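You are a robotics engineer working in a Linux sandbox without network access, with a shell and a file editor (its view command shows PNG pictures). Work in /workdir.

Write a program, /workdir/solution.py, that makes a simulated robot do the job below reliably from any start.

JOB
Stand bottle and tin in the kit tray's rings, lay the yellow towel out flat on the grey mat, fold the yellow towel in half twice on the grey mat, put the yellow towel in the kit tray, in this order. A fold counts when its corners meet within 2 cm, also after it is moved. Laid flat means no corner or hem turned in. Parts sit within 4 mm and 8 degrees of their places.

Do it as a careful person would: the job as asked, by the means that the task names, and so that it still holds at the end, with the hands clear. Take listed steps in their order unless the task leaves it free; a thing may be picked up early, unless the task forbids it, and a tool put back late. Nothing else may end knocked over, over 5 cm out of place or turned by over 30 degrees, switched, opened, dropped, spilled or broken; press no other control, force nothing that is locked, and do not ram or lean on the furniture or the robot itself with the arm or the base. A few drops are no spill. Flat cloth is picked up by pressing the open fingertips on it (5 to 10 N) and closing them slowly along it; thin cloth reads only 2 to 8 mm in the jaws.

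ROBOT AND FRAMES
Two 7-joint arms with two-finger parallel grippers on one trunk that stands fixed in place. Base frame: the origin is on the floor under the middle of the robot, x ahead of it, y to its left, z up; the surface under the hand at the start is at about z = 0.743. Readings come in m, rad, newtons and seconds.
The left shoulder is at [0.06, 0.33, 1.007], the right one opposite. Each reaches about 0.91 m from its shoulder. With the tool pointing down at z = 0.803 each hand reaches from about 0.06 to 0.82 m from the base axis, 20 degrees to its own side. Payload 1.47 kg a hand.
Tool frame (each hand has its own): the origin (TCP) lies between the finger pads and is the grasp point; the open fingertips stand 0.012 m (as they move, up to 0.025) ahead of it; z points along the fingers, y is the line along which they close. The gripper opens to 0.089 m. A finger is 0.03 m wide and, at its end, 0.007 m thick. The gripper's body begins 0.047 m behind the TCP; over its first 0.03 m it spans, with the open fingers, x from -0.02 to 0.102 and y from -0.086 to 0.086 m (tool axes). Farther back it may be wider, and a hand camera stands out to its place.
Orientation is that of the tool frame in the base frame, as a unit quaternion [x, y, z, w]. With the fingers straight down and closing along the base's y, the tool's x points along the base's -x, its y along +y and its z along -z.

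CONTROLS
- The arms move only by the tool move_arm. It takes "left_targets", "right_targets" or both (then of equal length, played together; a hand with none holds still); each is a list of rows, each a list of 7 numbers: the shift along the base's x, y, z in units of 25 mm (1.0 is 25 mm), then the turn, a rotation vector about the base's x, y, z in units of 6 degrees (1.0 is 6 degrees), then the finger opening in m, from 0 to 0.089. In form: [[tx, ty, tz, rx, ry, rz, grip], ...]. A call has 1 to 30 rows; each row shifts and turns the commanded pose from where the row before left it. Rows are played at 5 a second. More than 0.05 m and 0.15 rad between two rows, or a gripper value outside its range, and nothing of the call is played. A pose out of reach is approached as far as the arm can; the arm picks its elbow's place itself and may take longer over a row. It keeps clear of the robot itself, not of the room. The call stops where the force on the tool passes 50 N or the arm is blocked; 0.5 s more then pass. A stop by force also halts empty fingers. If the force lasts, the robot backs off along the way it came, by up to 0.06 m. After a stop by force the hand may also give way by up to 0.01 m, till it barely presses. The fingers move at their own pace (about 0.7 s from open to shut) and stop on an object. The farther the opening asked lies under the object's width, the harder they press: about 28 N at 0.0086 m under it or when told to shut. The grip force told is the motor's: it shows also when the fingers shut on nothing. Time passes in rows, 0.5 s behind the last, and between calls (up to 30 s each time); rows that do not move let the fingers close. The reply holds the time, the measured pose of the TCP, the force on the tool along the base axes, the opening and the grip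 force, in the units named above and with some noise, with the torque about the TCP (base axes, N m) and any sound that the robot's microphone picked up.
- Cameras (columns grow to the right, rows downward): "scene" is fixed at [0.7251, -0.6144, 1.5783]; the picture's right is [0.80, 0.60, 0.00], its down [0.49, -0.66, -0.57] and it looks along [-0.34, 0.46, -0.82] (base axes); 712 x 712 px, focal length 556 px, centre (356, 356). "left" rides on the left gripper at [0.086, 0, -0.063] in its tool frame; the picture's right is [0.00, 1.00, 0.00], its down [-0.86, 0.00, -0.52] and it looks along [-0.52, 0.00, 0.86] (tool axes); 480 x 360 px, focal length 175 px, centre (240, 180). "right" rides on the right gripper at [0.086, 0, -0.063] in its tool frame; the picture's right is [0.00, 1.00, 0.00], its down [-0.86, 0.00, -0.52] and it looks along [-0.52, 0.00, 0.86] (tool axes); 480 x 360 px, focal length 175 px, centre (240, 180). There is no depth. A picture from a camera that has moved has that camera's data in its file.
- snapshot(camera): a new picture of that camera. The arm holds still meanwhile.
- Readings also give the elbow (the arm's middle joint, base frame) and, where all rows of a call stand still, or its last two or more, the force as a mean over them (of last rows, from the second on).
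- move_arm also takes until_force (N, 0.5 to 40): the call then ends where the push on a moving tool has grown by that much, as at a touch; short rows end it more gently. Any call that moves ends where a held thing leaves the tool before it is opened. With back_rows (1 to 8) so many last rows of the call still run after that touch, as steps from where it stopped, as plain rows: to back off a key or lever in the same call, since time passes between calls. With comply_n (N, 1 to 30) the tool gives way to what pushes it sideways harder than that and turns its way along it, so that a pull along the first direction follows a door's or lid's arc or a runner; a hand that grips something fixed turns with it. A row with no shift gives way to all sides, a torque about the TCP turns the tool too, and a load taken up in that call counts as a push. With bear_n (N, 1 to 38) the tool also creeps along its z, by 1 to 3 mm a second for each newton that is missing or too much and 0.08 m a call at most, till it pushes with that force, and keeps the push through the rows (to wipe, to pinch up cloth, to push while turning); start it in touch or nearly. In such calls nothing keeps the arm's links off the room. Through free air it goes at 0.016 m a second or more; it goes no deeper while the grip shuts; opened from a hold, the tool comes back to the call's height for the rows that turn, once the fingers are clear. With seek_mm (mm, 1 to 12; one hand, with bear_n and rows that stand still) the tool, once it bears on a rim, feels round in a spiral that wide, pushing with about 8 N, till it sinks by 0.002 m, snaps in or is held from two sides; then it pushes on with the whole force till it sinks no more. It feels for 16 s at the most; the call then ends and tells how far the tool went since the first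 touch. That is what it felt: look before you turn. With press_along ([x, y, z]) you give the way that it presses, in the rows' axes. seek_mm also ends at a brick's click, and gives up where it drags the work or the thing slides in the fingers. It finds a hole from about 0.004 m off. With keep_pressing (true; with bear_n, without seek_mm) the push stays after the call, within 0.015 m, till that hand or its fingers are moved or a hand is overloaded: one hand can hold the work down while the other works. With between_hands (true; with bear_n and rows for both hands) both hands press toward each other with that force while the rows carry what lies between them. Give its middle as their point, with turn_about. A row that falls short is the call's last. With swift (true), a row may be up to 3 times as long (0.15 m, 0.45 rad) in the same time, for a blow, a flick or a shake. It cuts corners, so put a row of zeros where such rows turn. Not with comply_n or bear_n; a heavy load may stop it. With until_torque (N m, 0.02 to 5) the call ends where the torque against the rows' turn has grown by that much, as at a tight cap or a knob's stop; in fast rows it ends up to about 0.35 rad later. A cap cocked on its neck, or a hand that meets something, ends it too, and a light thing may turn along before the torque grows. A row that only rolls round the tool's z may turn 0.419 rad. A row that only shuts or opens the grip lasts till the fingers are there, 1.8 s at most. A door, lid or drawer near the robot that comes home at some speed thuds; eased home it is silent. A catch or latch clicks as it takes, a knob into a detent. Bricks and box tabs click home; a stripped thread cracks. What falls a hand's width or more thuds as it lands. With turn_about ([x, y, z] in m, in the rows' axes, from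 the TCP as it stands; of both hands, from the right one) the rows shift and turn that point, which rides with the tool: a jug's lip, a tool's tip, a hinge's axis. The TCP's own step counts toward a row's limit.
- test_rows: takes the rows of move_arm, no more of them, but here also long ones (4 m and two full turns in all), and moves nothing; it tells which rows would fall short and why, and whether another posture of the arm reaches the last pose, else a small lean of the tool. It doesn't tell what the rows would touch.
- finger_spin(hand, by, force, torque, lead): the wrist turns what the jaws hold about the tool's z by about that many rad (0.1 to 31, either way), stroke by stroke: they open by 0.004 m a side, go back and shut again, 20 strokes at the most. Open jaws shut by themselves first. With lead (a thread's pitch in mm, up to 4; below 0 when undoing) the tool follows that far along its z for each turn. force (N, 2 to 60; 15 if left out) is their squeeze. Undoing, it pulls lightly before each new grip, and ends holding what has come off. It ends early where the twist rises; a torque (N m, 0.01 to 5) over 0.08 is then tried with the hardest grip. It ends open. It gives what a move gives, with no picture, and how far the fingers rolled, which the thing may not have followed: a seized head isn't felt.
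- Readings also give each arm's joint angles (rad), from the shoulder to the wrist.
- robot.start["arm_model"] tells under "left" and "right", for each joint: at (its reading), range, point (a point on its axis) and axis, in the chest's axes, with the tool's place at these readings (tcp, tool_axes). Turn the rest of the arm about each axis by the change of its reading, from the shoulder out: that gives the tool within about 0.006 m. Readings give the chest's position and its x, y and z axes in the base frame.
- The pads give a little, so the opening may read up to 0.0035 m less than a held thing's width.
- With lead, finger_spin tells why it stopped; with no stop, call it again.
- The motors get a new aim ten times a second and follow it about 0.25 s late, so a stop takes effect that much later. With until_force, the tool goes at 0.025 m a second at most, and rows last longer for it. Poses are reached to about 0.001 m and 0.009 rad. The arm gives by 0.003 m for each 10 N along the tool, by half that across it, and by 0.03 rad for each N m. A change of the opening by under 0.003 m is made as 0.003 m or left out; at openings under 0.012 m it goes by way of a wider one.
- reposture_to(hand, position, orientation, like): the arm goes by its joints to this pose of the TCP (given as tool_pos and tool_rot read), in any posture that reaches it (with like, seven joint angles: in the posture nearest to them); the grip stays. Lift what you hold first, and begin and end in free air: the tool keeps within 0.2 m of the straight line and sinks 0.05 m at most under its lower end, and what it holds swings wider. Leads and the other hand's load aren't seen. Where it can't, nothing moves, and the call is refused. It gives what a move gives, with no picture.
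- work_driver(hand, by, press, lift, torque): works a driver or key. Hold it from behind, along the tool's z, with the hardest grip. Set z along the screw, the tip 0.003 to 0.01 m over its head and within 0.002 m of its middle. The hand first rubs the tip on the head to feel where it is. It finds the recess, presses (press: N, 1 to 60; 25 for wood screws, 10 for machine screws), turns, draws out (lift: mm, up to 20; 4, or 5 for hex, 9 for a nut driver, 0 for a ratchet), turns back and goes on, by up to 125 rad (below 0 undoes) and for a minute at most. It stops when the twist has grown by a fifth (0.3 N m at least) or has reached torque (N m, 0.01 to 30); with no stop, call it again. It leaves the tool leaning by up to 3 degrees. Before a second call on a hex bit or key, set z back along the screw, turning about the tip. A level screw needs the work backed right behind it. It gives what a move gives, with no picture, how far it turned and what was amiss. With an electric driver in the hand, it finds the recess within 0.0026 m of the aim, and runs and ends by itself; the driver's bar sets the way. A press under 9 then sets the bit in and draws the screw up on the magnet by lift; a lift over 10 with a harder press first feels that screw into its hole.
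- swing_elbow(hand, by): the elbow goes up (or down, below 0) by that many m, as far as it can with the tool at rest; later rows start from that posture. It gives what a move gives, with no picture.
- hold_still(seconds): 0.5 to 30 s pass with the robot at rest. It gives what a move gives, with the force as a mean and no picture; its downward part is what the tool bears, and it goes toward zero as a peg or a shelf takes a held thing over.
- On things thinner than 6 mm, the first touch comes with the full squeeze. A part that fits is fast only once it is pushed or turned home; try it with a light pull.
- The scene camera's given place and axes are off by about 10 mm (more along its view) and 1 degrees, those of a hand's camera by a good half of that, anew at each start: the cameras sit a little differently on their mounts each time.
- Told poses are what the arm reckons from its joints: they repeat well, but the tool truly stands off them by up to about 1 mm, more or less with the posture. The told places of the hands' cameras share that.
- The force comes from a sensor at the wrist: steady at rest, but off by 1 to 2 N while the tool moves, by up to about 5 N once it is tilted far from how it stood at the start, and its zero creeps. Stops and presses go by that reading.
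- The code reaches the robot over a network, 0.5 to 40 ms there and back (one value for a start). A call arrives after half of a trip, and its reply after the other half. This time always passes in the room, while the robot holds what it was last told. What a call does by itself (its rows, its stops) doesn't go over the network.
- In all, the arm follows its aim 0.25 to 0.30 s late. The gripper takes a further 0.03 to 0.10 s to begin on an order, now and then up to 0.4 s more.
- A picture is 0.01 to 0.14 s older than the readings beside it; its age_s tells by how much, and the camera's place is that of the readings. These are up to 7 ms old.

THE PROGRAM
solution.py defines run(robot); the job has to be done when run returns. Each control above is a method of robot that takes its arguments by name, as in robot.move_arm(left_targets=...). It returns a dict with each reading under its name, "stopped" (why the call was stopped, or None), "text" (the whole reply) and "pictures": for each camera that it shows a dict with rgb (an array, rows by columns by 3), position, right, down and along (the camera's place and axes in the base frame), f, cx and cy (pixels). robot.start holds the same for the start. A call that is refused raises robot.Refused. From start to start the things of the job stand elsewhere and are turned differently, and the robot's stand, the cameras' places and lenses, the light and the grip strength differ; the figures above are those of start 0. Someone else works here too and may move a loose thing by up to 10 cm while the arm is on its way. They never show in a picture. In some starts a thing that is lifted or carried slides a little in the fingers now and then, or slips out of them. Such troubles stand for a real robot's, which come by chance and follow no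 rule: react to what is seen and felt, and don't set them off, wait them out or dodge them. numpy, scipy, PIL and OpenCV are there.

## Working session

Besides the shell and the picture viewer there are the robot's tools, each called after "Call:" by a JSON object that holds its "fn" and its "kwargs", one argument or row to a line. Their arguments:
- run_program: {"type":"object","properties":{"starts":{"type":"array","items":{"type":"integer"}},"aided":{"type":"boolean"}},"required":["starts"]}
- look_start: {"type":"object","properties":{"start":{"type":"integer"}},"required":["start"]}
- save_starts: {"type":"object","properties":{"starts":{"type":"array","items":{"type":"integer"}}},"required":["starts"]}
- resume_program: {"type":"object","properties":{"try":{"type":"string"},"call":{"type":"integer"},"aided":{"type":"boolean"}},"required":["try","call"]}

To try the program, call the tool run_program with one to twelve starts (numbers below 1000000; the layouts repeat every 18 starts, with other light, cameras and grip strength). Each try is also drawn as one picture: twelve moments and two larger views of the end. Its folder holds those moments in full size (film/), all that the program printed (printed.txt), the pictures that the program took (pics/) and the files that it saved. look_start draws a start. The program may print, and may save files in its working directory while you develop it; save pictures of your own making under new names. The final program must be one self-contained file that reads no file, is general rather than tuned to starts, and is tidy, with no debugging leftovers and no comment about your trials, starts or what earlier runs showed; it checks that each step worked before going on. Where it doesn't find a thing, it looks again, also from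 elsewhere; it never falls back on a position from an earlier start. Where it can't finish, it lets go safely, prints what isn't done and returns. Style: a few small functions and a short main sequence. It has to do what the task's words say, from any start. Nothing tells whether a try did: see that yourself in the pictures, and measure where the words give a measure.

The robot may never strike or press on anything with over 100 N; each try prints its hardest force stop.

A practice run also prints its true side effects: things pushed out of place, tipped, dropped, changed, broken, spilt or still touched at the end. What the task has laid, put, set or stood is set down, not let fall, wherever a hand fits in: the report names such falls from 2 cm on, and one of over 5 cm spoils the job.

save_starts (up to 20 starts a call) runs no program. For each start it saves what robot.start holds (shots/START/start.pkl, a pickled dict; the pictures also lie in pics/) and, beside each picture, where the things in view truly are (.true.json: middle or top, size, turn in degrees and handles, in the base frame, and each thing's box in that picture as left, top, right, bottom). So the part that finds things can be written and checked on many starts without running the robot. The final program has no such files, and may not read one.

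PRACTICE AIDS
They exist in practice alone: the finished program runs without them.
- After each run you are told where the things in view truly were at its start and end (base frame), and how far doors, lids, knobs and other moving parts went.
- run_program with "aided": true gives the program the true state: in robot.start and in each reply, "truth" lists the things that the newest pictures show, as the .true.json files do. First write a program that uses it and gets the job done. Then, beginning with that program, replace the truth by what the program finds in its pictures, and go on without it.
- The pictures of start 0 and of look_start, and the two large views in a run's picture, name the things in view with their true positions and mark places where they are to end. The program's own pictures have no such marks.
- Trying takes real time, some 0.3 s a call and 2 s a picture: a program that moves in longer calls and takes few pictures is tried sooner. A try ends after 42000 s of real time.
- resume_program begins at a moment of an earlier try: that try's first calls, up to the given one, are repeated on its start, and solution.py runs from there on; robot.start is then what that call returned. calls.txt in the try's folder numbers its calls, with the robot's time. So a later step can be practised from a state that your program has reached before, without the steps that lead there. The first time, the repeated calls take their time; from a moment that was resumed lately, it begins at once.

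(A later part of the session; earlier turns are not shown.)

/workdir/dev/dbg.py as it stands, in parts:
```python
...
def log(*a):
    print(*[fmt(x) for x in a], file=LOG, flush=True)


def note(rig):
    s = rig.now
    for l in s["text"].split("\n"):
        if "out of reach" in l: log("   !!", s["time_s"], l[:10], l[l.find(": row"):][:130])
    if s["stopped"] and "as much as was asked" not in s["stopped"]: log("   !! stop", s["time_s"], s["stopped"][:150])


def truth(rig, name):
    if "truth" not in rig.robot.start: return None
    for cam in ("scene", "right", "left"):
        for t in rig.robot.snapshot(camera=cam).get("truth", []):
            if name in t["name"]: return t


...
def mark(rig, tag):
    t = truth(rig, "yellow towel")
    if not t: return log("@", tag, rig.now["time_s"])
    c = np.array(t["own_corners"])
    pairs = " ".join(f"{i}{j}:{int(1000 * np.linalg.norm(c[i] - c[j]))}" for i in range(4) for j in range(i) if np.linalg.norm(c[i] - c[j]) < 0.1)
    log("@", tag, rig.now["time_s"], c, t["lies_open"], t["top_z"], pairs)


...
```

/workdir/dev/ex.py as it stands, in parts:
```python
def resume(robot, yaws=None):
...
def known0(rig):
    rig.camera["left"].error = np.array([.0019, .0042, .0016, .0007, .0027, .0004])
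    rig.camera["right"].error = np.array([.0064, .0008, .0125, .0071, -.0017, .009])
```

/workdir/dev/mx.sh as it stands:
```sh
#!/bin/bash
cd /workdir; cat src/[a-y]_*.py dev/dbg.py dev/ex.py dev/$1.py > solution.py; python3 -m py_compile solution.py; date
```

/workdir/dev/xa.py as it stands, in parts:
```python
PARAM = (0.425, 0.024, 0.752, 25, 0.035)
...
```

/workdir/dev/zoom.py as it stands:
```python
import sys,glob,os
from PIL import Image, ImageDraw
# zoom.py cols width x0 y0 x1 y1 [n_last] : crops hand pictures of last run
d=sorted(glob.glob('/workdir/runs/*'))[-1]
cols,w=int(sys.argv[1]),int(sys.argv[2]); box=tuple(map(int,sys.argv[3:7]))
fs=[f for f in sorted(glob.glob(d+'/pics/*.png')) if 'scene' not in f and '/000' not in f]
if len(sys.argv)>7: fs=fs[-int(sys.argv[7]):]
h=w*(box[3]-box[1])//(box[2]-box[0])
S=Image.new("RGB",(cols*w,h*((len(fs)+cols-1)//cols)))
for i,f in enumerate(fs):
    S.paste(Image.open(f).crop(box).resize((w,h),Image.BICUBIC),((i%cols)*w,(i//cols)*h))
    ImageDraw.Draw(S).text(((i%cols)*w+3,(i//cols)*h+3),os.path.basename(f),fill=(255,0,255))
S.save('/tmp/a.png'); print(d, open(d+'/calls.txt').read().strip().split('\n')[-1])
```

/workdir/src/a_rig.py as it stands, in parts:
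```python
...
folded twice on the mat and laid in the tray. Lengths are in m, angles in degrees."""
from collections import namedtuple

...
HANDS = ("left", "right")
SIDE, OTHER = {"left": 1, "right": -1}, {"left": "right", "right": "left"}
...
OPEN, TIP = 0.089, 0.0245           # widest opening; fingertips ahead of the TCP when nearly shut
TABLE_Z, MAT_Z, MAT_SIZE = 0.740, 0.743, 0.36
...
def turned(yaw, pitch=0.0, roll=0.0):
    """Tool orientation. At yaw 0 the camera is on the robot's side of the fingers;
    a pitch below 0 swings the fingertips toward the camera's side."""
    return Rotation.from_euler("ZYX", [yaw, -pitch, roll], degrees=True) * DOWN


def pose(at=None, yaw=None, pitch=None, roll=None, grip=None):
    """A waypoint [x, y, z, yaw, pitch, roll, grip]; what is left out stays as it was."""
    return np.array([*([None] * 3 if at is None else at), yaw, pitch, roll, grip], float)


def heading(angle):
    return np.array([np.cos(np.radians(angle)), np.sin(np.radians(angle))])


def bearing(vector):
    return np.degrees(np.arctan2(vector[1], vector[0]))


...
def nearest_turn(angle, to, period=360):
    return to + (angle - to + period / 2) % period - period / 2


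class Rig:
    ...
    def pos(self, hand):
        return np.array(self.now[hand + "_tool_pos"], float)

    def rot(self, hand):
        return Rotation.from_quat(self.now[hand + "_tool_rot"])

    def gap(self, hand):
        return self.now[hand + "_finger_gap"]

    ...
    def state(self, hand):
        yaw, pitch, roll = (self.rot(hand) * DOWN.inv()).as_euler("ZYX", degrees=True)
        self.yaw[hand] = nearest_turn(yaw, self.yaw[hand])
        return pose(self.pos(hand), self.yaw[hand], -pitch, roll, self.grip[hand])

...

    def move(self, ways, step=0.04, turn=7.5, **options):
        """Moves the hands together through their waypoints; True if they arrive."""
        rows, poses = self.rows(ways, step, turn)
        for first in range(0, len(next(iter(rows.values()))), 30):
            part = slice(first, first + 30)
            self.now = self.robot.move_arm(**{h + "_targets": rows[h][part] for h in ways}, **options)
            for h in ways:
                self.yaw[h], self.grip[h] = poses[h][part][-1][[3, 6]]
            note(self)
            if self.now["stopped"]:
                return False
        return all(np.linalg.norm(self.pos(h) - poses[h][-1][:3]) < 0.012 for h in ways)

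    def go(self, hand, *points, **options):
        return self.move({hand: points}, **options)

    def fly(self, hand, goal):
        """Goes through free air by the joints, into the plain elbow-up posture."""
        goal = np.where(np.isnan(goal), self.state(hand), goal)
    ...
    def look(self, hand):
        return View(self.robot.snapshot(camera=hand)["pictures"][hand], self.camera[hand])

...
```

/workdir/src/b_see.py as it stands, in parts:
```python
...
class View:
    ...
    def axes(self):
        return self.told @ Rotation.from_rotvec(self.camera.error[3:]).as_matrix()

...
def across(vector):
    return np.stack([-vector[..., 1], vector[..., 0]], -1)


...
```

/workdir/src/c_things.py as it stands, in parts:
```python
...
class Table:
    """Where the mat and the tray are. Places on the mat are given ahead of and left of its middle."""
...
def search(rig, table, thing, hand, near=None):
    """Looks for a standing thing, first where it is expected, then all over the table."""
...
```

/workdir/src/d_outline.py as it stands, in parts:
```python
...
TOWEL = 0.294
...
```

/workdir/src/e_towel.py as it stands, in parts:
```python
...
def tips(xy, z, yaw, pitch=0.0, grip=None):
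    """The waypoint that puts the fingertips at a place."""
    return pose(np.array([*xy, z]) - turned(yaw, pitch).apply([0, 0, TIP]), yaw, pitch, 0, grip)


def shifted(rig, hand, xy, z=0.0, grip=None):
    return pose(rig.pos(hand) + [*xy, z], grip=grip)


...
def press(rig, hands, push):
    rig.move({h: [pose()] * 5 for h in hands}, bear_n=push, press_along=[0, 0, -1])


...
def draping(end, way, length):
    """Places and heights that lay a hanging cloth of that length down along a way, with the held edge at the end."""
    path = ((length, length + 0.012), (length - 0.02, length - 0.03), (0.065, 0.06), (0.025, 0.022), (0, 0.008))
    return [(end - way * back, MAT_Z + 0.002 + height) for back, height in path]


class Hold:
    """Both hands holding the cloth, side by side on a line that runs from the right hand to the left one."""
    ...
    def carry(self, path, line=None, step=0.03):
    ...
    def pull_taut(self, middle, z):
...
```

View /tmp/a.png

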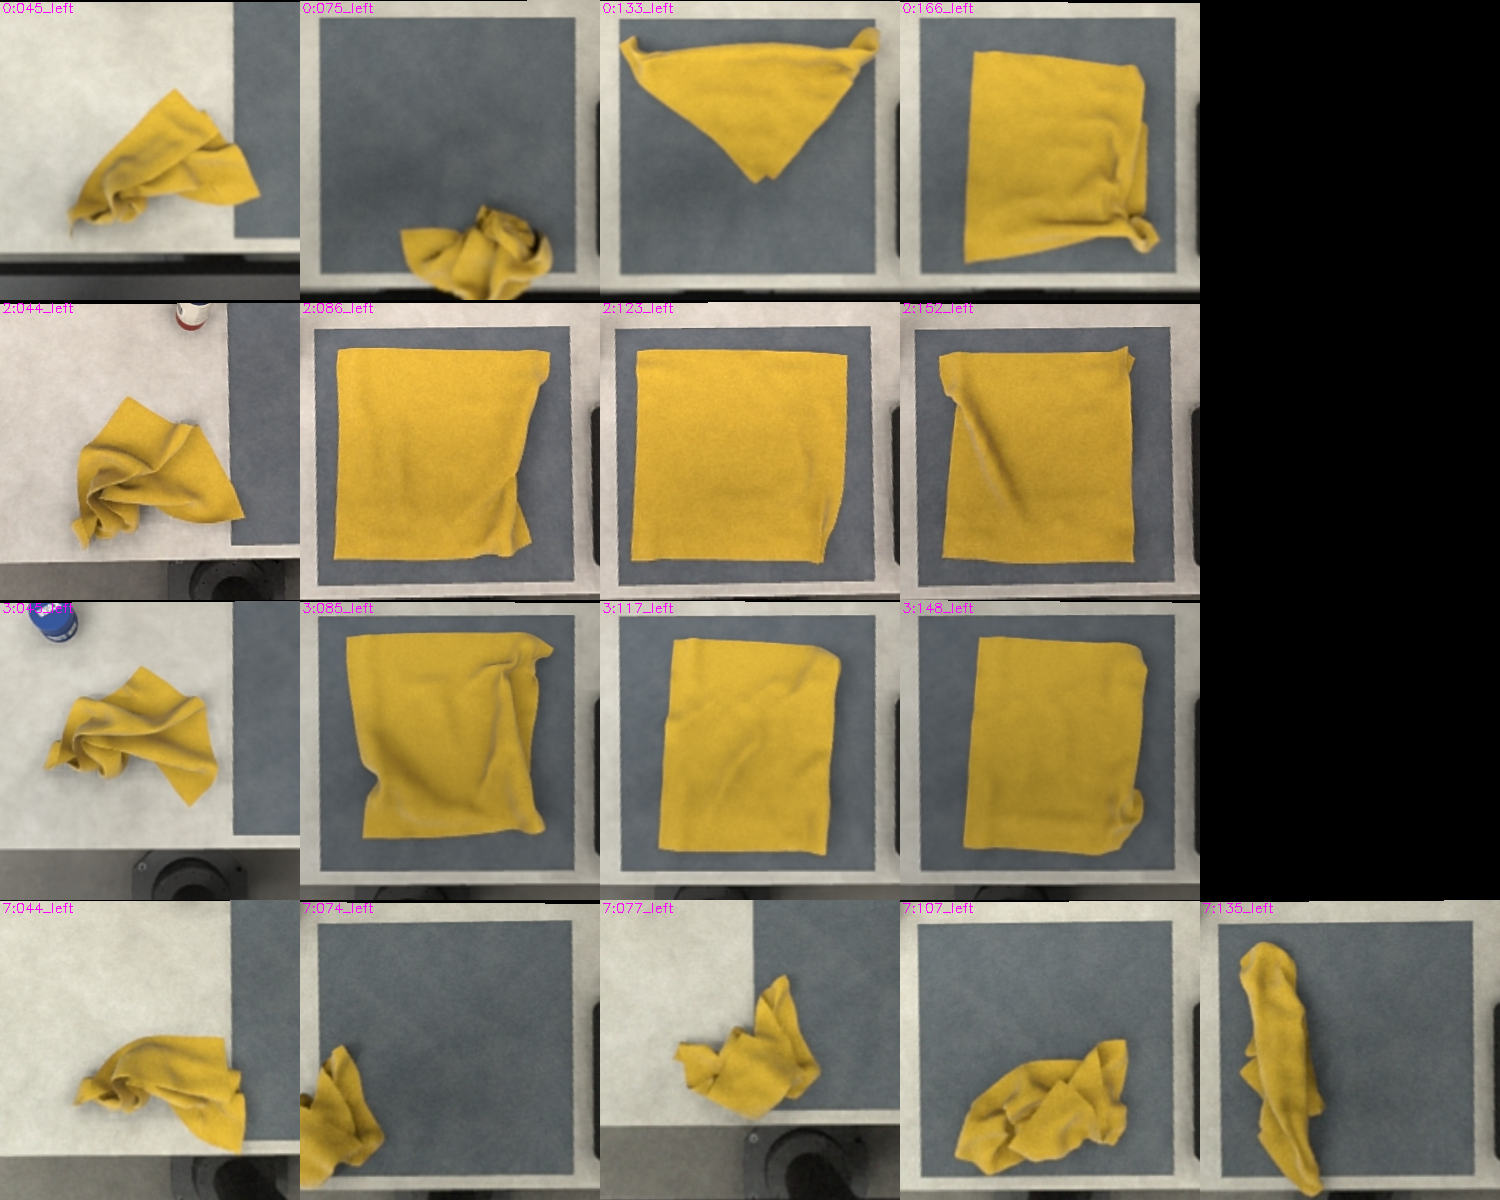

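```bash
cd /workdir && for s in 2 7; do echo "# $s"; grep -v "stretched\|flat?\|OPT\|^mat\|^tray" runs/047_start$s/log.txt | cut -c1-150 | head -32; done; nproc
```

```text
# 2
@ seen 52.4 [[.361 .393 .741] [.436 .34 .741] [.409 .173 .764] [.578 .328 .745]] .35 .795 10:91
corners [[.575 .3261] [.4063 .1669]] 1.
   !! stop 65.9 stopped in row 5 (right hand): the held thing left the tool; the commanded pose is now the measured one
pinch [[right .0023 [.444 .1955 .7695]] [left .0027 [.5408 .2989 .7667]]]
@ pinched 65.9 [[.361 .393 .741] [.436 .34 .741] [.435 .182 .744] [.562 .302 .741]] .3 .795 10:91
taut .2188 6.5
@ hanging 82.4 [[.361 .154 .813] [.379 -.117 .813] [.41 -.103 1.045] [.413 .12 1.046]] .18 1.073 
@ laid 86.8 [[.403 .162 .744] [.415 -.111 .744] [.689 -.114 .744] [.693 .123 .744]] .83 .769 
@ seen 98.5 [[.403 .161 .744] [.422 -.114 .746] [.687 -.145 .744] [.694 .151 .744]] .89 .768 
corners [[.6919 .1505] [.404 .1588]] -1.
refused right [.43 .14 .92 -276.8 -. . .04] it found no way there; nothing moved
pinch [[left .0032 [.6473 .1404 .7695]] [right .0027 [.4511 .1433 .7694]]]
@ pinched 113.9 [[.437 .159 .744] [.422 -.114 .747] [.692 -.138 .744] [.664 .153 .744]] .81 .768 
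taut .2455 4.2
@ hanging 127.5 [[.667 -.101 1.039] [.704 -.129 .813] [.699 .157 .809] [.67 .119 1.041]] .17 1.069 
@ laid 132.1 [[.406 -.11 .744] [.687 -.136 .748] [.691 .153 .744] [.399 .124 .744]] .93 .77 
@ seen 145.1 [[.393 -.101 .744] [.681 -.138 .748] [.692 .153 .744] [.401 .166 .744]] .97 .76 
corners [[.6913 .1512] [.6806 -.1404]] 1.
pinch [[right .0027 [.6761 -.0926 .7694]] [left .0036 [.683 .1061 .7698]]]
@ pinched 157.5 [[.395 -.108 .744] [.687 -.11 .744] [.697 .124 .744] [.406 .169 .744]] .89 .759 
taut .2131 1.2
@ hanging 165.7 [[.395 -.126 .811] [.412 -.107 1.045] [.413 .115 1.044] [.385 .138 .808]] .17 1.071 
@ laid 170.2 [[.409 -.115 .744] [.682 -.106 .744] [.687 .119 .744] [.4 .149 .744]] .83 .769 
@ seen 183.4 [[.409 -.114 .744] [.68 -.123 .744] [.686 .15 .744] [.406 .149 .744]] .85 .769 
corners [[.4053 .1458] [.395 -.1161]] -1.
pinch [[left .0027 [.4158 .0961 .7694]] [right .0036 [.4133 -.0674 .7704]]]
@ pinched 195.9 [[.405 -.084 .743] [.67 -.121 .744] [.686 .15 .744] [.405 .113 .743]] .76 .773 
taut .2128 2.2
@ hanging 208.3 [[.667 -.086 1.038] [.725 -.15 .848] [.706 .127 .813] [.673 .104 1.042]] .17 1.077 
@ laid 212.9 [[.408 -.091 .746] [.654 -.137 .744] [.68 .117 .744] [.405 .104 .744]] .71 .78 
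# 7
@ seen 50.9 [[.367 .412 .746] [.408 .316 .741] [.297 .175 .746] [.462 .195 .741]] .28 .809 
corners [[.4586 .1961] [.297 .1761]] 1.
refused right [.33 .18 .92 -285.0 -. . .04] it found no way there; nothing moved
refused left [.43 .21 .92 95.0 -. . .04] it found no way there; nothing moved
   !! 57.4 left hand  : row 1 (row 1: the arm would meet the other arm; short by 0.012 m and 0.105 rad)
pinch [[right . [.3276 .1827 .769]] [left .0056 [.4229 .2086 .7686]]]
@ pinched 66.5 [[.369 .415 .75] [.408 .316 .741] [.299 .176 .741] [.452 .199 .746]] .27 .808 
   !! stop 67.9 stopped in row 3 (right hand): the held thing left the tool; the commanded pose is now the measured one
   !! 73.2 left hand  : row 2 (row 2: the arm would meet the other arm; short by 0.004 m and 0.035 rad)
   !! 73.9 left hand  : row 1 (row 1: the arm would meet the other arm; short by 0.012 m and 0.087 rad)
@ hanging 73.9 [[.427 .278 .814] [.358 .186 .793] [.44 .095 .956] [.426 .176 1.023]] .13 1.067 
   !! 75.0 left hand  : row 2 (row 2: the arm would meet the other arm; short by 0.01 m and 0.07 rad)
@ laid 75.0 [[.391 .242 .807] [.336 .138 .793] [.441 .084 .951] [.416 .159 1.02]] .13 1.063 
@ seen 91.8 [[.389 .301 .741] [.34 .157 .744] [.501 .144 .764] [.423 .201 .772]] .25 .796 31:98 32:96
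corners [[.399 .2925] [.3692 .0925]] -1.
refused right [.36 .12 .92 -153.5 -. . .04] it found no way there; nothing moved
pinch [[left .0024 [.3729 .2481 .7677]] [right .0072 [.3522 .1287 .7729]]]
@ pinched 107.3 [[.364 .281 .741] [.34 .157 .745] [.503 .142 .755] [.419 .194 .767]] .23 .799 31:89 32:99
taut .1262 1.2
@ hanging 115.9 [[.583 .056 1.001] [.614 -.086 .95] [.67 -.101 .95] [.715 -.028 1.025]] .19 1.085 21:57
@ laid 120.3 [[.374 .068 .744] [.462 -.091 .744] [.507 -.101 .744] [.454 -.02 .764]] .29 .784 21:46 31:74 32:98
@ seen 135.3 [[.354 .097 .744] [.462 -.091 .744] [.507 -.101 .744] [.453 -.014 .761]] .34 .785 21:46 31:79
corners [[.3453 .1317] [.505 -.1068]] 1.
pinch [[right .0036 [.4901 -.0585 .7704]] [left .004 [.3904 .1039 .7703]]]
@ pinched 147.6 [[.383 .088 .755] [.467 -.09 .744] [.492 -.107 .759] [.455 -.006 .757]] .31 .79 21:33 31:85
   !! stop 148.8 stopped in row 4 (right hand): the held thing left the tool; the commanded pose is now the measured one
@ hanging 153.6 [[.332 .103 1.069] [.373 .091 .814] [.327 .052 .744] [.287 .059 .882]] .09 1.076 21:92
@ laid 158.1 [[.611 .103 .762] [.426 .078 .755] [.287 .054 .736] [.466 .157 .744]] .28 .783 31:89
@ seen 170.3 [[.612 .122 .748] [.425 .081 .751] [.286 .058 .737] [.465 .156 .744]] .31 .783 31:85
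corners [[.6467 .1187] [.4139 .0377]] 1.
refused right [.44 .06 .92 -245.9 -. . .04] it found no way there; nothing moved
   !! 173.7 right hand : row 12 (row 12: the arm would meet the other arm; short by 0.032 m and 0.07 rad)
2
```

```bash
cd /workdir && python3 - <<'EOF'
p='src/a_rig.py'; s=open(p).read()
old=s[s.index('    def move(self, ways'):s.index('    def go(self')]
new='''    def move(self, ways, step=0.04, turn=7.5, **options):
        """Moves the hands together through their waypoints; True if they arrive.
        Cloth that settles in the jaws is reported as lost: the move then goes on while they still hold some."""
        rows, poses = self.rows(ways, step, turn)
        goal = {h: poses[h][-1] for h in ways}
        while any(rows.values()):
            self.now = self.robot.move_arm(**{h + "_targets": rows[h][:30] for h in ways}, **options)
            note(self)
            stop = re.search(r"row (\\d+)", self.now["stopped"] or "")
            done = min(int(stop[1]) if stop else 30, *map(len, rows.values()))
            for h in ways:
                self.yaw[h], self.grip[h] = poses[h][done - 1][[3, 6]]
            if self.now["stopped"] and not ("left the tool" in self.now["stopped"] and min(map(self.gap, ways)) > 0.001):
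                return False
            rows, poses = self.rows({h: poses[h][done:] for h in ways}, step * 1.2, turn * 1.1)
        return all(np.linalg.norm(self.pos(h) - goal[h][:3]) < 0.012 for h in ways)

'''
s=s.replace(old,new).replace('from collections import namedtuple','import re\nfrom collections import namedtuple')
open(p,'w').write(s)
EOF
cat > dev/x19.py <<'EOF'
def run(robot):
    rig = resume(robot); known0(rig)
    table = Table(np.array([0.395, -0.095, 0.0]))
    rig.move({h: [shifted(rig, h, [0, 0], 0.12)] for h in HANDS})
    for forward, par in PARAM:
        c = np.array(truth(rig, "yellow towel")["own_corners"])[:, :2]
        c = c[np.argsort(-forward * c[:, 0])[:2]]; c = dict(zip(HANDS, c[np.argsort(-c[:, 1])]))
        way = forward * table.axes[:, 0]
        chord = bearing(c["left"] - c["right"])
        spots, yaws, gs = {}, {}, {}
        for h in HANDS:
            phi, a, g = par[h]
            hem = -SIDE[h] * heading(chord); side = forward * across(heading(chord))
            d = hem * np.cos(np.radians(phi)) + side * np.sin(np.radians(phi))
            n = side * np.cos(np.radians(phi)) - hem * np.sin(np.radians(phi))
            yaw = nearest_turn(bearing(d) - 90, 180 * SIDE[h] + 1, 180)
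            spots[h] = (c[h] + (a + g / 2) * d + 0.013 * np.cos(np.radians(2 * phi)) * n, yaw, 0, d)
            yaws[h] = yaw - chord; gs[h] = g
        def at(z): return {h: [tips(spots[h][0], z, spots[h][1], 0, gs[h])] for h in HANDS}
        rig.move(at(0.87)); rig.move(at(0.748), step=0.02); press(rig, HANDS, 7)
        rig.move({h: [shifted(rig, h, spots[h][3] * (gs[h] - g) / 2, grip=g) for g in (*np.linspace(gs[h], 0.013, 4)[1:], 0, 0)] for h in HANDS}, bear_n=7)
        log("gaps", [rig.gap(h) for h in HANDS]); mark(rig, "pinched")
        hold = Hold(rig, yaws, dict.fromkeys(HANDS, 0))
        path = draping(table.middle + way * (TOWEL / 2 - 0.02), way, 0.275)
        hold.carry([(hold.middle - 0.03 * way, 0.85), (hold.middle - 0.1 * way, 1.0), (path[0][0], 1.05)], 90)
        hold.width -= 0.007
        hold.pull_taut(path[0][0], 1.05)
        mark(rig, "hanging")
        hold.carry(path, step=0.025)
        mark(rig, "laid")
        for h in HANDS: rig.look(h)
        press(rig, HANDS, 5)
        rig.move({h: [shifted(rig, h, -heading(bearing(spots[h][3]) - chord + 90) * g / 2, grip=g) for g in np.linspace(0.013, gs[h] + 0.008, 4)] for h in HANDS}, bear_n=5)
        rig.move({h: [shifted(rig, h, [0, 0], 0.05)] for h in HANDS}, step=0.02)
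        for h in HANDS: rig.look(h)
        rig.move({h: [shifted(rig, h, [0, 0], 0.08)] for h in HANDS})
        mark(rig, "free")
EOF
(echo "PARAM = [(1, dict(left=(45, 0.012, 0.03), right=(45, 0.006, 0.032))), (-1, dict(left=(0, 0.005, 0.028), right=(45, 0.012, 0.03)))]"; cat dev/x19.py) > dev/xa.py; dev/mx.sh xa
```

```text
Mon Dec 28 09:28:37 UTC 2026
```

Call:
{"fn": "resume_program", "kwargs": {
  "try": "010_start0",
  "call": 38,
  "aided": true
}}

```text
start 0: the program ran to its end; ended at 109 s after 46 calls; force stops 0; side effects: none; picture: runs/048_start0/film.png
truly, at the start (base frame, m): polish bottle middle [0.681, 0.111, 0.801], turned -45.0 degrees; wax tin middle [0.585, 0.234, 0.76], turned -76.0 degrees; yellow towel middle [0.304, 0.205, 0.758], its own corners [[0.215, 0.309, 0.759], [0.288, 0.253, 0.741], [0.276, 0.049, 0.744], [0.428, 0.167, 0.741]], 32% lying open; grey mat top [0.395, -0.095, 0.743], turned -90.0 degrees; kit tray top [0.348, -0.413, 0.744], turned -90.0 degrees; kit tray middle [0.381, -0.413, 0.757], turned -90.0 degrees
truly, at the end (base frame, m): polish bottle middle [0.681, 0.111, 0.801], turned -45.0 degrees; wax tin middle [0.585, 0.234, 0.76], turned -76.0 degrees; yellow towel middle [0.391, -0.061, 0.752], its own corners [[0.349, -0.004, 0.745], [0.262, -0.155, 0.744], [0.525, -0.156, 0.744], [0.538, 0.008, 0.746]], 62% lying open; grey mat top [0.395, -0.095, 0.743], turned -90.0 degrees; kit tray top [0.348, -0.413, 0.744], turned -90.0 degrees; kit tray middle [0.381, -0.413, 0.757], turned -90.0 degrees
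```

```bash
cd /workdir; cat $(ls -d runs/* | tail -1)/log.txt; rm /tmp/a.png; python3 dev/zoom.py 4 420 60 30 420 330 8
```

```text
gaps [.0048 .]
@ pinched 71.3 [[.235 .061 .744] [.228 -.231 .744] [.52 -.238 .744] [.511 .025 .749]] .98 .762 
   !! stop 72.4 stopped in row 3 (right hand): the held thing left the tool; the commanded pose is now the measured one
@ hanging 75.4 [[.143 .103 .828] [.259 -.121 .744] [.234 .025 .859] [.253 .025 1.03]] .21 1.068 
@ laid 79.7 [[.286 .096 .743] [.26 -.084 .744] [.366 .011 .757] [.527 .023 .744]] .36 .789 
@ free 84.8 [[.289 .095 .743] [.259 -.082 .744] [.367 .01 .757] [.527 .02 .744]] .37 .789 
gaps [.002 .0024]
@ pinched 93.3 [[.289 .095 .744] [.275 -.066 .744] [.363 .011 .757] [.527 .02 .744]] .34 .787 
taut .1324 3.0
@ hanging 99.5 [[.512 -.049 .933] [.534 -.163 1.03] [.539 -.147 .815] [.595 -.021 .812]] .18 1.063 
@ laid 103.8 [[.35 -.004 .745] [.272 -.155 .744] [.525 -.156 .744] [.538 .008 .747]] .61 .779 
@ free 108.8 [[.349 -.004 .745] [.262 -.155 .744] [.525 -.156 .744] [.538 .008 .746]] .62 .775 
/workdir/runs/048_start0 84 108.8 s snapshot
```

View /tmp/a.png

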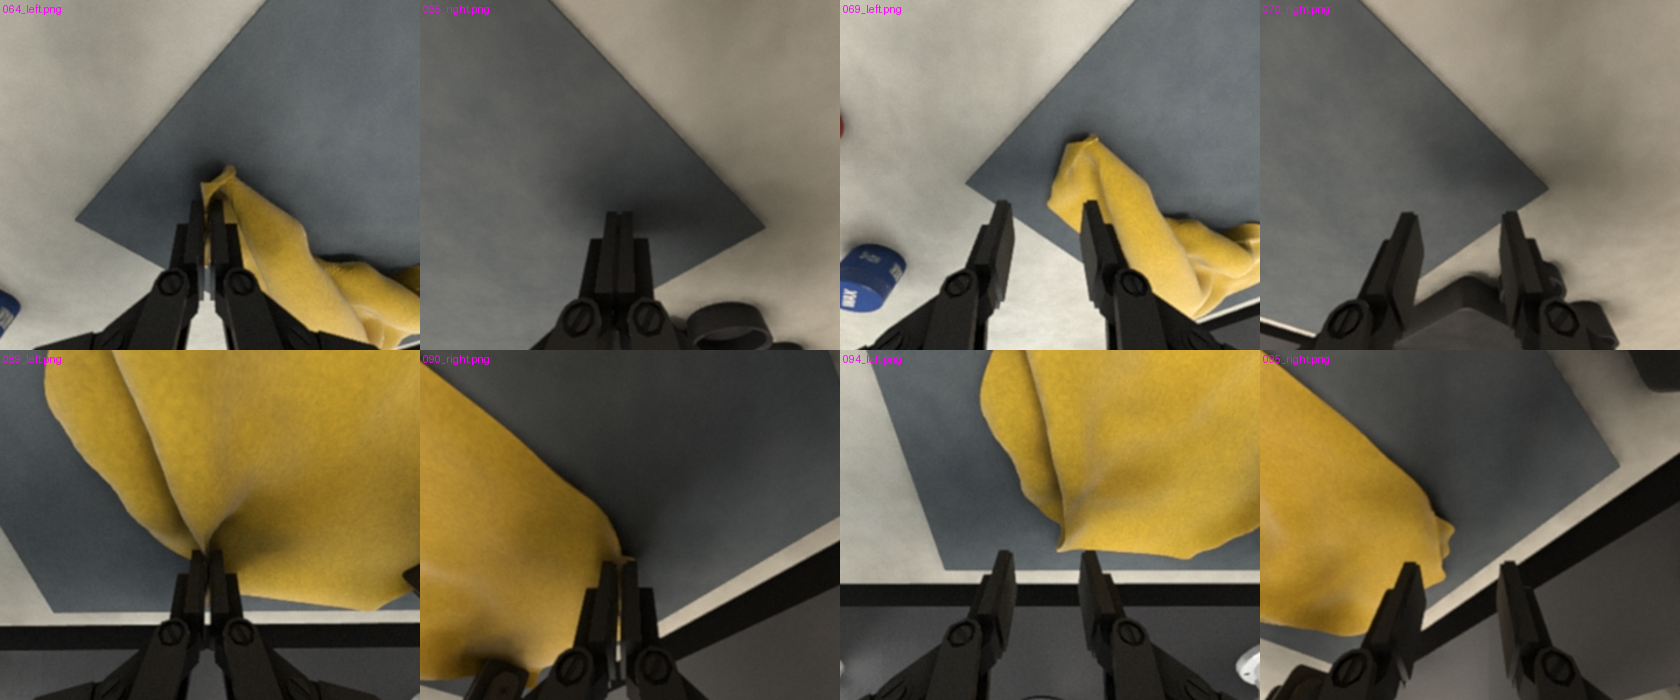

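```bash
cd /workdir && sed -i 's/log("gaps", \[rig.gap(h) for h in HANDS\]); mark(rig, "pinched")/log("gaps", [rig.gap(h) for h in HANDS]); mark(rig, "pinched")\n        if not has_cloth(rig, *HANDS): return/' dev/x19.py && (echo "PARAM = [(1, dict(left=(45, 0.016, 0.032), right=(45, 0.016, 0.032))), (-1, dict(left=(0, 0.008, 0.03), right=(45, 0.016, 0.032)))]"; cat dev/x19.py) > dev/xa.py; dev/mx.sh xa
```

```text
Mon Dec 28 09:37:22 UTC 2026
```

Call:
{"fn": "resume_program", "kwargs": {
  "try": "010_start0",
  "call": 38,
  "aided": true
}}

```text
start 0: the program ran to its end; ended at 72 s after 10 calls; force stops 0; side effects: polishing towel is still touched; picture: runs/049_start0/film.png
truly, at the start (base frame, m): polish bottle middle [0.681, 0.111, 0.801], turned -45.0 degrees; wax tin middle [0.585, 0.234, 0.76], turned -76.0 degrees; yellow towel middle [0.304, 0.205, 0.758], its own corners [[0.215, 0.309, 0.759], [0.288, 0.253, 0.741], [0.276, 0.049, 0.744], [0.428, 0.167, 0.741]], 32% lying open; grey mat top [0.395, -0.095, 0.743], turned -90.0 degrees; kit tray top [0.348, -0.413, 0.744], turned -90.0 degrees; kit tray middle [0.381, -0.413, 0.757], turned -90.0 degrees
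truly, at the end (base frame, m): polish bottle middle [0.681, 0.111, 0.801], turned -45.0 degrees; wax tin middle [0.585, 0.234, 0.76], turned -76.0 degrees; yellow towel middle [0.377, -0.094, 0.745], its own corners [[0.233, 0.06, 0.744], [0.227, -0.231, 0.744], [0.504, -0.227, 0.744], [0.507, 0.023, 0.751]], 95% lying open; kit tray top [0.348, -0.413, 0.744], turned -90.0 degrees; kit tray middle [0.381, -0.413, 0.757], turned -90.0 degrees
```

```bash
cd /workdir; cat $(ls -d runs/* | tail -1)/log.txt; rm /tmp/a.png; python3 dev/zoom.py 4 420 60 30 420 330 8
```

```text
gaps [.002 .]
@ pinched 71.6 [[.233 .06 .744] [.227 -.231 .744] [.504 -.227 .744] [.507 .023 .751]] .95 .759 
/workdir/runs/049_start0 48 71.6 s snapshot
```

View /tmp/a.png

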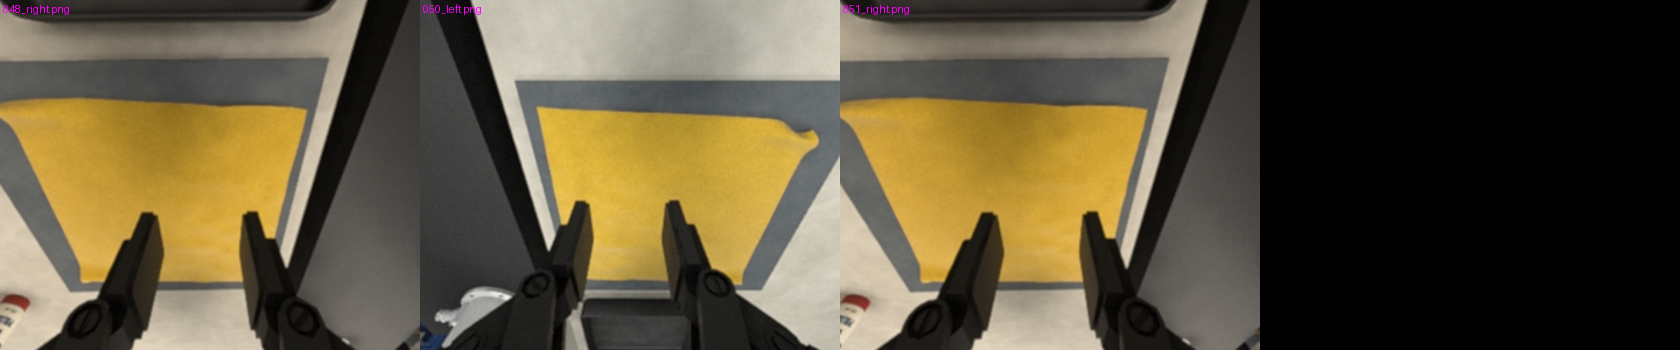

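```bash
cd /workdir && python3 - <<'EOF'
p='dev/x19.py'; s=open(p).read()
s=s.replace("yaw = nearest_turn(bearing(d) - 90, 180 * SIDE[h] + 1, 180)","yaw = nearest_turn(bearing(d) - 90, 180 * SIDE[h] + 80, 180)")
s=s.replace("0.013 * np.cos(np.radians(2 * phi)) * n","0.014 * np.cos(np.radians(2 * phi)) * n")
s=s.replace("TOWEL / 2 - 0.02), way, 0.275","TOWEL / 2 - 0.045), way, 0.265")
s=s.replace("rig.move({h: [shifted(rig, h, [0, 0], 0.05)] for h in HANDS}, step=0.02)\n        for h in HANDS: rig.look(h)\n        rig.move({h: [shifted(rig, h, [0, 0], 0.08)] for h in HANDS})","rig.move({h: [shifted(rig, h, [0, 0], 0.12)] for h in HANDS}, step=0.02)\n        for h in HANDS: rig.look(h)")
open(p,'w').write(s)
EOF
(echo "PARAM = [(1, dict(left=(90, 0.01, 0.036), right=(90, 0.01, 0.036))), (-1, dict(left=(90, 0.01, 0.036), right=(90, 0.01, 0.036)))]"; cat dev/x19.py) > dev/xa.py; dev/mx.sh xa
```

```text
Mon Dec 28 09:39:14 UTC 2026
```

Call:
{"fn": "resume_program", "kwargs": {
  "try": "010_start0",
  "call": 38,
  "aided": true
}}

```text
start 0: the program ran to its end; ended at 73 s after 10 calls; force stops 0; side effects: polishing towel is still touched; picture: runs/050_start0/film.png
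truly, at the start (base frame, m): polish bottle middle [0.681, 0.111, 0.801], turned -45.0 degrees; wax tin middle [0.585, 0.234, 0.76], turned -76.0 degrees; yellow towel middle [0.304, 0.205, 0.758], its own corners [[0.215, 0.309, 0.759], [0.288, 0.253, 0.741], [0.276, 0.049, 0.744], [0.428, 0.167, 0.741]], 32% lying open; grey mat top [0.395, -0.095, 0.743], turned -90.0 degrees; kit tray top [0.348, -0.413, 0.744], turned -90.0 degrees; kit tray middle [0.381, -0.413, 0.757], turned -90.0 degrees
truly, at the end (base frame, m): polish bottle middle [0.681, 0.111, 0.801], turned -45.0 degrees; wax tin middle [0.585, 0.234, 0.76], turned -76.0 degrees; yellow towel middle [0.377, -0.093, 0.744], its own corners [[0.236, 0.063, 0.744], [0.229, -0.231, 0.744], [0.494, -0.247, 0.744], [0.528, 0.044, 0.748]], 95% lying open; kit tray top [0.348, -0.413, 0.744], turned -90.0 degrees; kit tray middle [0.381, -0.413, 0.757], turned -90.0 degrees
```

```bash
cd /workdir; cat $(ls -d runs/* | tail -1)/log.txt; rm /tmp/a.png; python3 dev/zoom.py 4 420 0 0 480 360 8
```

```text
gaps [. .0027]
@ pinched 72.6 [[.236 .063 .744] [.229 -.231 .744] [.494 -.247 .744] [.528 .044 .748]] .95 .758 
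/workdir/runs/050_start0 48 72.6 s snapshot
```

View /tmp/a.png

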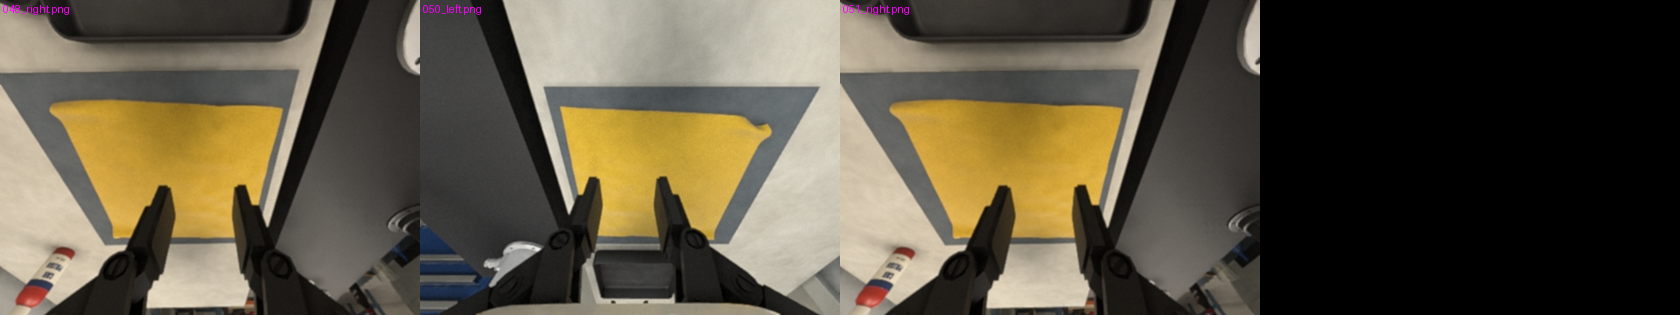

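```bash
cd /workdir && (echo "PARAM = [(-1, dict(left=(90, 0.01, 0.036), right=(90, 0.01, 0.036))), (1, dict(left=(90, 0.01, 0.046), right=(90, 0.01, 0.046)))]"; cat dev/x19.py) > dev/xa.py; dev/mx.sh xa
```

```text
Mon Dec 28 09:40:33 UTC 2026
```

Call:
{"fn": "resume_program", "kwargs": {
  "try": "010_start0",
  "call": 38,
  "aided": true
}}

```text
start 0: the program ran to its end; ended at 111 s after 46 calls; force stops 0; side effects: none; picture: runs/051_start0/film.png
truly, at the start (base frame, m): polish bottle middle [0.681, 0.111, 0.801], turned -45.0 degrees; wax tin middle [0.585, 0.234, 0.76], turned -76.0 degrees; yellow towel middle [0.304, 0.205, 0.758], its own corners [[0.215, 0.309, 0.759], [0.288, 0.253, 0.741], [0.276, 0.049, 0.744], [0.428, 0.167, 0.741]], 32% lying open; grey mat top [0.395, -0.095, 0.743], turned -90.0 degrees; kit tray top [0.348, -0.413, 0.744], turned -90.0 degrees; kit tray middle [0.381, -0.413, 0.757], turned -90.0 degrees
truly, at the end (base frame, m): polish bottle middle [0.681, 0.111, 0.801], turned -45.0 degrees; wax tin middle [0.585, 0.234, 0.76], turned -76.0 degrees; yellow towel middle [0.396, -0.087, 0.745], its own corners [[0.261, 0.07, 0.744], [0.247, -0.227, 0.744], [0.494, -0.244, 0.744], [0.487, 0.04, 0.744]], 88% lying open; grey mat top [0.395, -0.095, 0.743], turned -90.0 degrees; kit tray top [0.348, -0.413, 0.744], turned -90.0 degrees; kit tray middle [0.381, -0.413, 0.757], turned -90.0 degrees
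```

```bash
cd /workdir; cat $(ls -d runs/* | tail -1)/log.txt; rm /tmp/a.png; python3 dev/zoom.py 4 420 0 0 480 360 8
```

```text
gaps [.0027 .0024]
@ pinched 72.3 [[.26 .059 .744] [.257 -.233 .744] [.522 -.24 .744] [.518 .039 .753]] .92 .759 
taut .2765 3.5
@ hanging 78.6 [[.553 .052 1.034] [.554 -.247 1.035] [.552 -.246 .796] [.544 .037 .802]] .06 1.064 
@ laid 83.2 [[.304 .053 .744] [.301 -.246 .744] [.548 -.247 .744] [.541 .038 .753]] .86 .767 
@ free 87.8 [[.306 .053 .744] [.3 -.245 .744] [.546 -.247 .744] [.54 .039 .753]] .9 .758 
gaps [.0036 .0032]
@ pinched 95.5 [[.306 .053 .744] [.3 -.245 .744] [.509 -.249 .744] [.513 .033 .749]] .79 .76 
taut .2697 3.4
@ hanging 101.5 [[.227 .072 .815] [.24 -.222 .801] [.24 -.245 1.035] [.242 .051 1.026]] .08 1.063 
@ laid 106.1 [[.26 .07 .744] [.247 -.227 .744] [.495 -.245 .743] [.485 .05 .743]] .86 .768 
@ free 110.7 [[.261 .07 .744] [.247 -.227 .744] [.494 -.244 .744] [.487 .04 .744]] .88 .758 
/workdir/runs/051_start0 84 110.8 s snapshot
```

View /tmp/a.png

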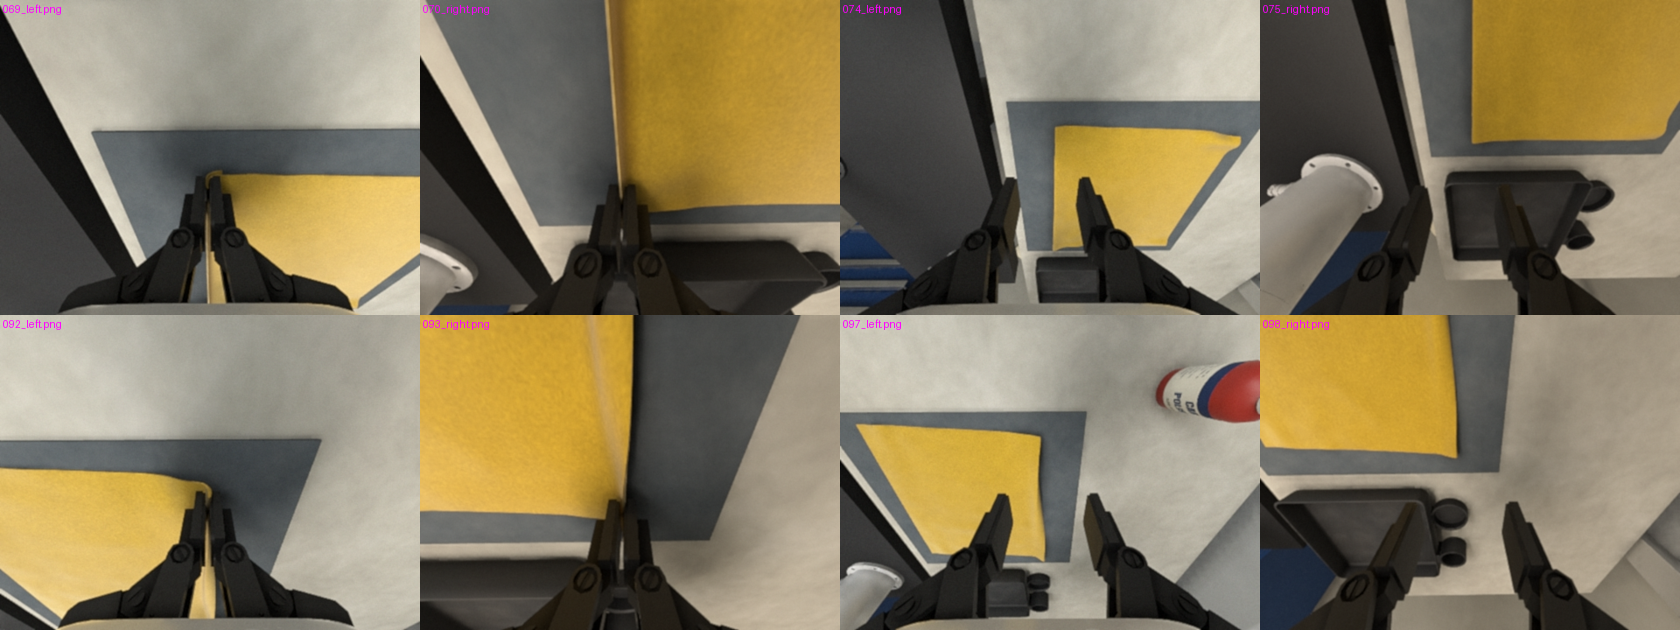

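```bash
cd /workdir && python3 - <<'EOF'
p='dev/x19.py'; s=open(p).read()
a=s.index('        hold.carry(path, step=0.025)'); b=s.index('        mark(rig, "free")')
s=s[:a]+'''        end = path[-1][0]
        hold.carry(path[:-2] + [(end + 0.005 * way, MAT_Z + OVER[0])], step=0.025); rig.look("right"); mark(rig, "over")
        hold.carry([(end - OVER[1] * way, MAT_Z + 0.004)], step=0.012)
        mark(rig, "laid"); rig.look("right")
        press(rig, HANDS, 4)
        rig.move({h: [shifted(rig, h, way * g / 2, grip=g) for g in np.linspace(0.013, gs[h] + 0.008, 4)] for h in HANDS}, bear_n=4)
        rig.look("right")
        rig.move({h: [shifted(rig, h, [0, 0], 0.12)] for h in HANDS}, step=0.02)
        rig.look("right")
'''+s[b:]
open('dev/x20.py','w').write(s)
EOF
(echo "OVER = (0.035, 0.02); PARAM = [(-1, dict(left=(90, 0.01, 0.036), right=(90, 0.01, 0.036)))]"; cat dev/x20.py) > dev/xa.py; dev/mx.sh xa
```

```text
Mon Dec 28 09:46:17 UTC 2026
```

Call:
{"fn": "resume_program", "kwargs": {
  "try": "010_start0",
  "call": 38,
  "aided": true
}}

```text
start 0: the program ran to its end; ended at 89 s after 27 calls; force stops 0; side effects: none; picture: runs/052_start0/film.png
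truly, at the start (base frame, m): polish bottle middle [0.681, 0.111, 0.801], turned -45.0 degrees; wax tin middle [0.585, 0.234, 0.76], turned -76.0 degrees; yellow towel middle [0.304, 0.205, 0.758], its own corners [[0.215, 0.309, 0.759], [0.288, 0.253, 0.741], [0.276, 0.049, 0.744], [0.428, 0.167, 0.741]], 32% lying open; grey mat top [0.395, -0.095, 0.743], turned -90.0 degrees; kit tray top [0.348, -0.413, 0.744], turned -90.0 degrees; kit tray middle [0.381, -0.413, 0.757], turned -90.0 degrees
truly, at the end (base frame, m): polish bottle middle [0.681, 0.111, 0.801], turned -45.0 degrees; wax tin middle [0.585, 0.234, 0.76], turned -76.0 degrees; yellow towel middle [0.393, -0.1, 0.746], its own corners [[0.285, 0.053, 0.744], [0.274, -0.246, 0.744], [0.537, -0.244, 0.744], [0.529, 0.039, 0.754]], 87% lying open; grey mat top [0.395, -0.095, 0.743], turned -90.0 degrees; kit tray top [0.348, -0.413, 0.744], turned -90.0 degrees; kit tray middle [0.381, -0.413, 0.757], turned -90.0 degrees
```

```bash
cd /workdir; cat $(ls -d runs/* | tail -1)/log.txt; rm /tmp/a.png; python3 dev/zoom.py 4 420 90 0 390 300 4
```

```text
gaps [.0027 .0024]
@ pinched 72.3 [[.262 .059 .744] [.256 -.233 .744] [.522 -.24 .744] [.517 .04 .753]] .91 .759 
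taut .2768 4.7
@ hanging 78.5 [[.554 .052 1.034] [.554 -.248 1.034] [.552 -.244 .795] [.555 .038 .802]] .06 1.063 
@ over 82.8 [[.287 .054 .763] [.285 -.246 .763] [.536 -.244 .744] [.529 .039 .754]] .84 .792 
@ laid 84.2 [[.297 .053 .745] [.299 -.246 .744] [.537 -.244 .744] [.529 .039 .754]] .81 .761 
@ free 88.8 [[.285 .053 .744] [.274 -.246 .744] [.537 -.244 .744] [.529 .039 .754]] .87 .77 
/workdir/runs/052_start0 65 88.8 s snapshot
```

View /tmp/a.png

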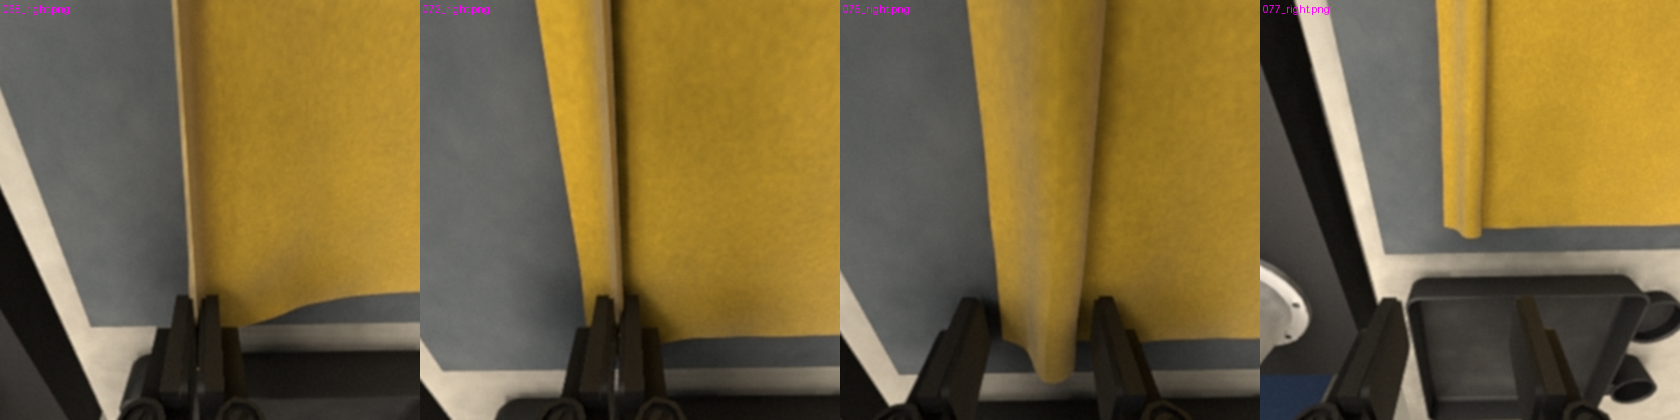

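```bash
cd /workdir && python3 - <<'EOF'
p='dev/x20.py'; s=open(p).read()
a=s.index('        press(rig, HANDS, 4)'); b=s.index('        rig.move({h: [shifted(rig, h, [0, 0], 0.12)] for h in HANDS}, step=0.02)\n        rig.look("right")')
s=s[:a]+'''        def tilted(h):
            yaw = rig.state(h)[3]; pitch, roll = (-OVER[2] * way) @ heading([yaw, yaw + 90])
            tip = rig.pos(h) + rig.rot(h).apply([0, 0, TIP])
            return pose(tip - turned(yaw, pitch, roll).apply([0, 0, TIP]), yaw, pitch, roll)
        rig.move({h: [tilted(h)] for h in HANDS}, turn=4)
        press(rig, HANDS, 5)
        rig.move({h: [shifted(rig, h, way * d, grip=g) for d, g in ((0.0, 0.013), (0.002, 0.025), (0.04, 0.025))] for h in HANDS}, bear_n=5, press_along=[0, 0, -1], step=0.008)
        rig.look("right"); mark(rig, "half")
        rig.move({h: [shifted(rig, h, way * 0.03)] for h in HANDS}, bear_n=5, press_along=[0, 0, -1], step=0.008)
        rig.look("right")
'''+s[b:]
s=s.replace("TOWEL / 2 - 0.045), way, 0.265","TOWEL / 2 - 0.065), way, 0.26")
open('dev/x21.py','w').write(s)
EOF
(echo "OVER = (0.04, 0.015, 12); PARAM = [(-1, dict(left=(90, 0.013, 0.036), right=(90, 0.013, 0.036)))]"; cat dev/x21.py) > dev/xa.py; dev/mx.sh xa
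```

```text
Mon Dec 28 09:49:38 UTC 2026
```

Call:
{"fn": "resume_program", "kwargs": {
  "try": "010_start0",
  "call": 38,
  "aided": true
}}

```text
start 0: the program ran to its end; ended at 92 s after 31 calls; force stops 1, the hardest at 57 N; side effects: polishing towel is still touched; picture: runs/053_start0/film.png
truly, at the start (base frame, m): polish bottle middle [0.681, 0.111, 0.801], turned -45.0 degrees; wax tin middle [0.585, 0.234, 0.76], turned -76.0 degrees; yellow towel middle [0.304, 0.205, 0.758], its own corners [[0.215, 0.309, 0.759], [0.288, 0.253, 0.741], [0.276, 0.049, 0.744], [0.428, 0.167, 0.741]], 32% lying open; grey mat top [0.395, -0.095, 0.743], turned -90.0 degrees; kit tray top [0.348, -0.413, 0.744], turned -90.0 degrees; kit tray middle [0.381, -0.413, 0.757], turned -90.0 degrees
truly, at the end (base frame, m): polish bottle middle [0.681, 0.111, 0.801], turned -45.0 degrees; wax tin middle [0.585, 0.234, 0.76], turned -76.0 degrees; yellow towel middle [0.358, -0.1, 0.746], its own corners [[0.249, 0.049, 0.744], [0.253, -0.242, 0.745], [0.499, -0.25, 0.744], [0.49, 0.043, 0.753]], 83% lying open; grey mat top [0.395, -0.095, 0.743], turned -90.0 degrees; kit tray top [0.348, -0.413, 0.744], turned -90.0 degrees; kit tray middle [0.381, -0.413, 0.757], turned -90.0 degrees
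```

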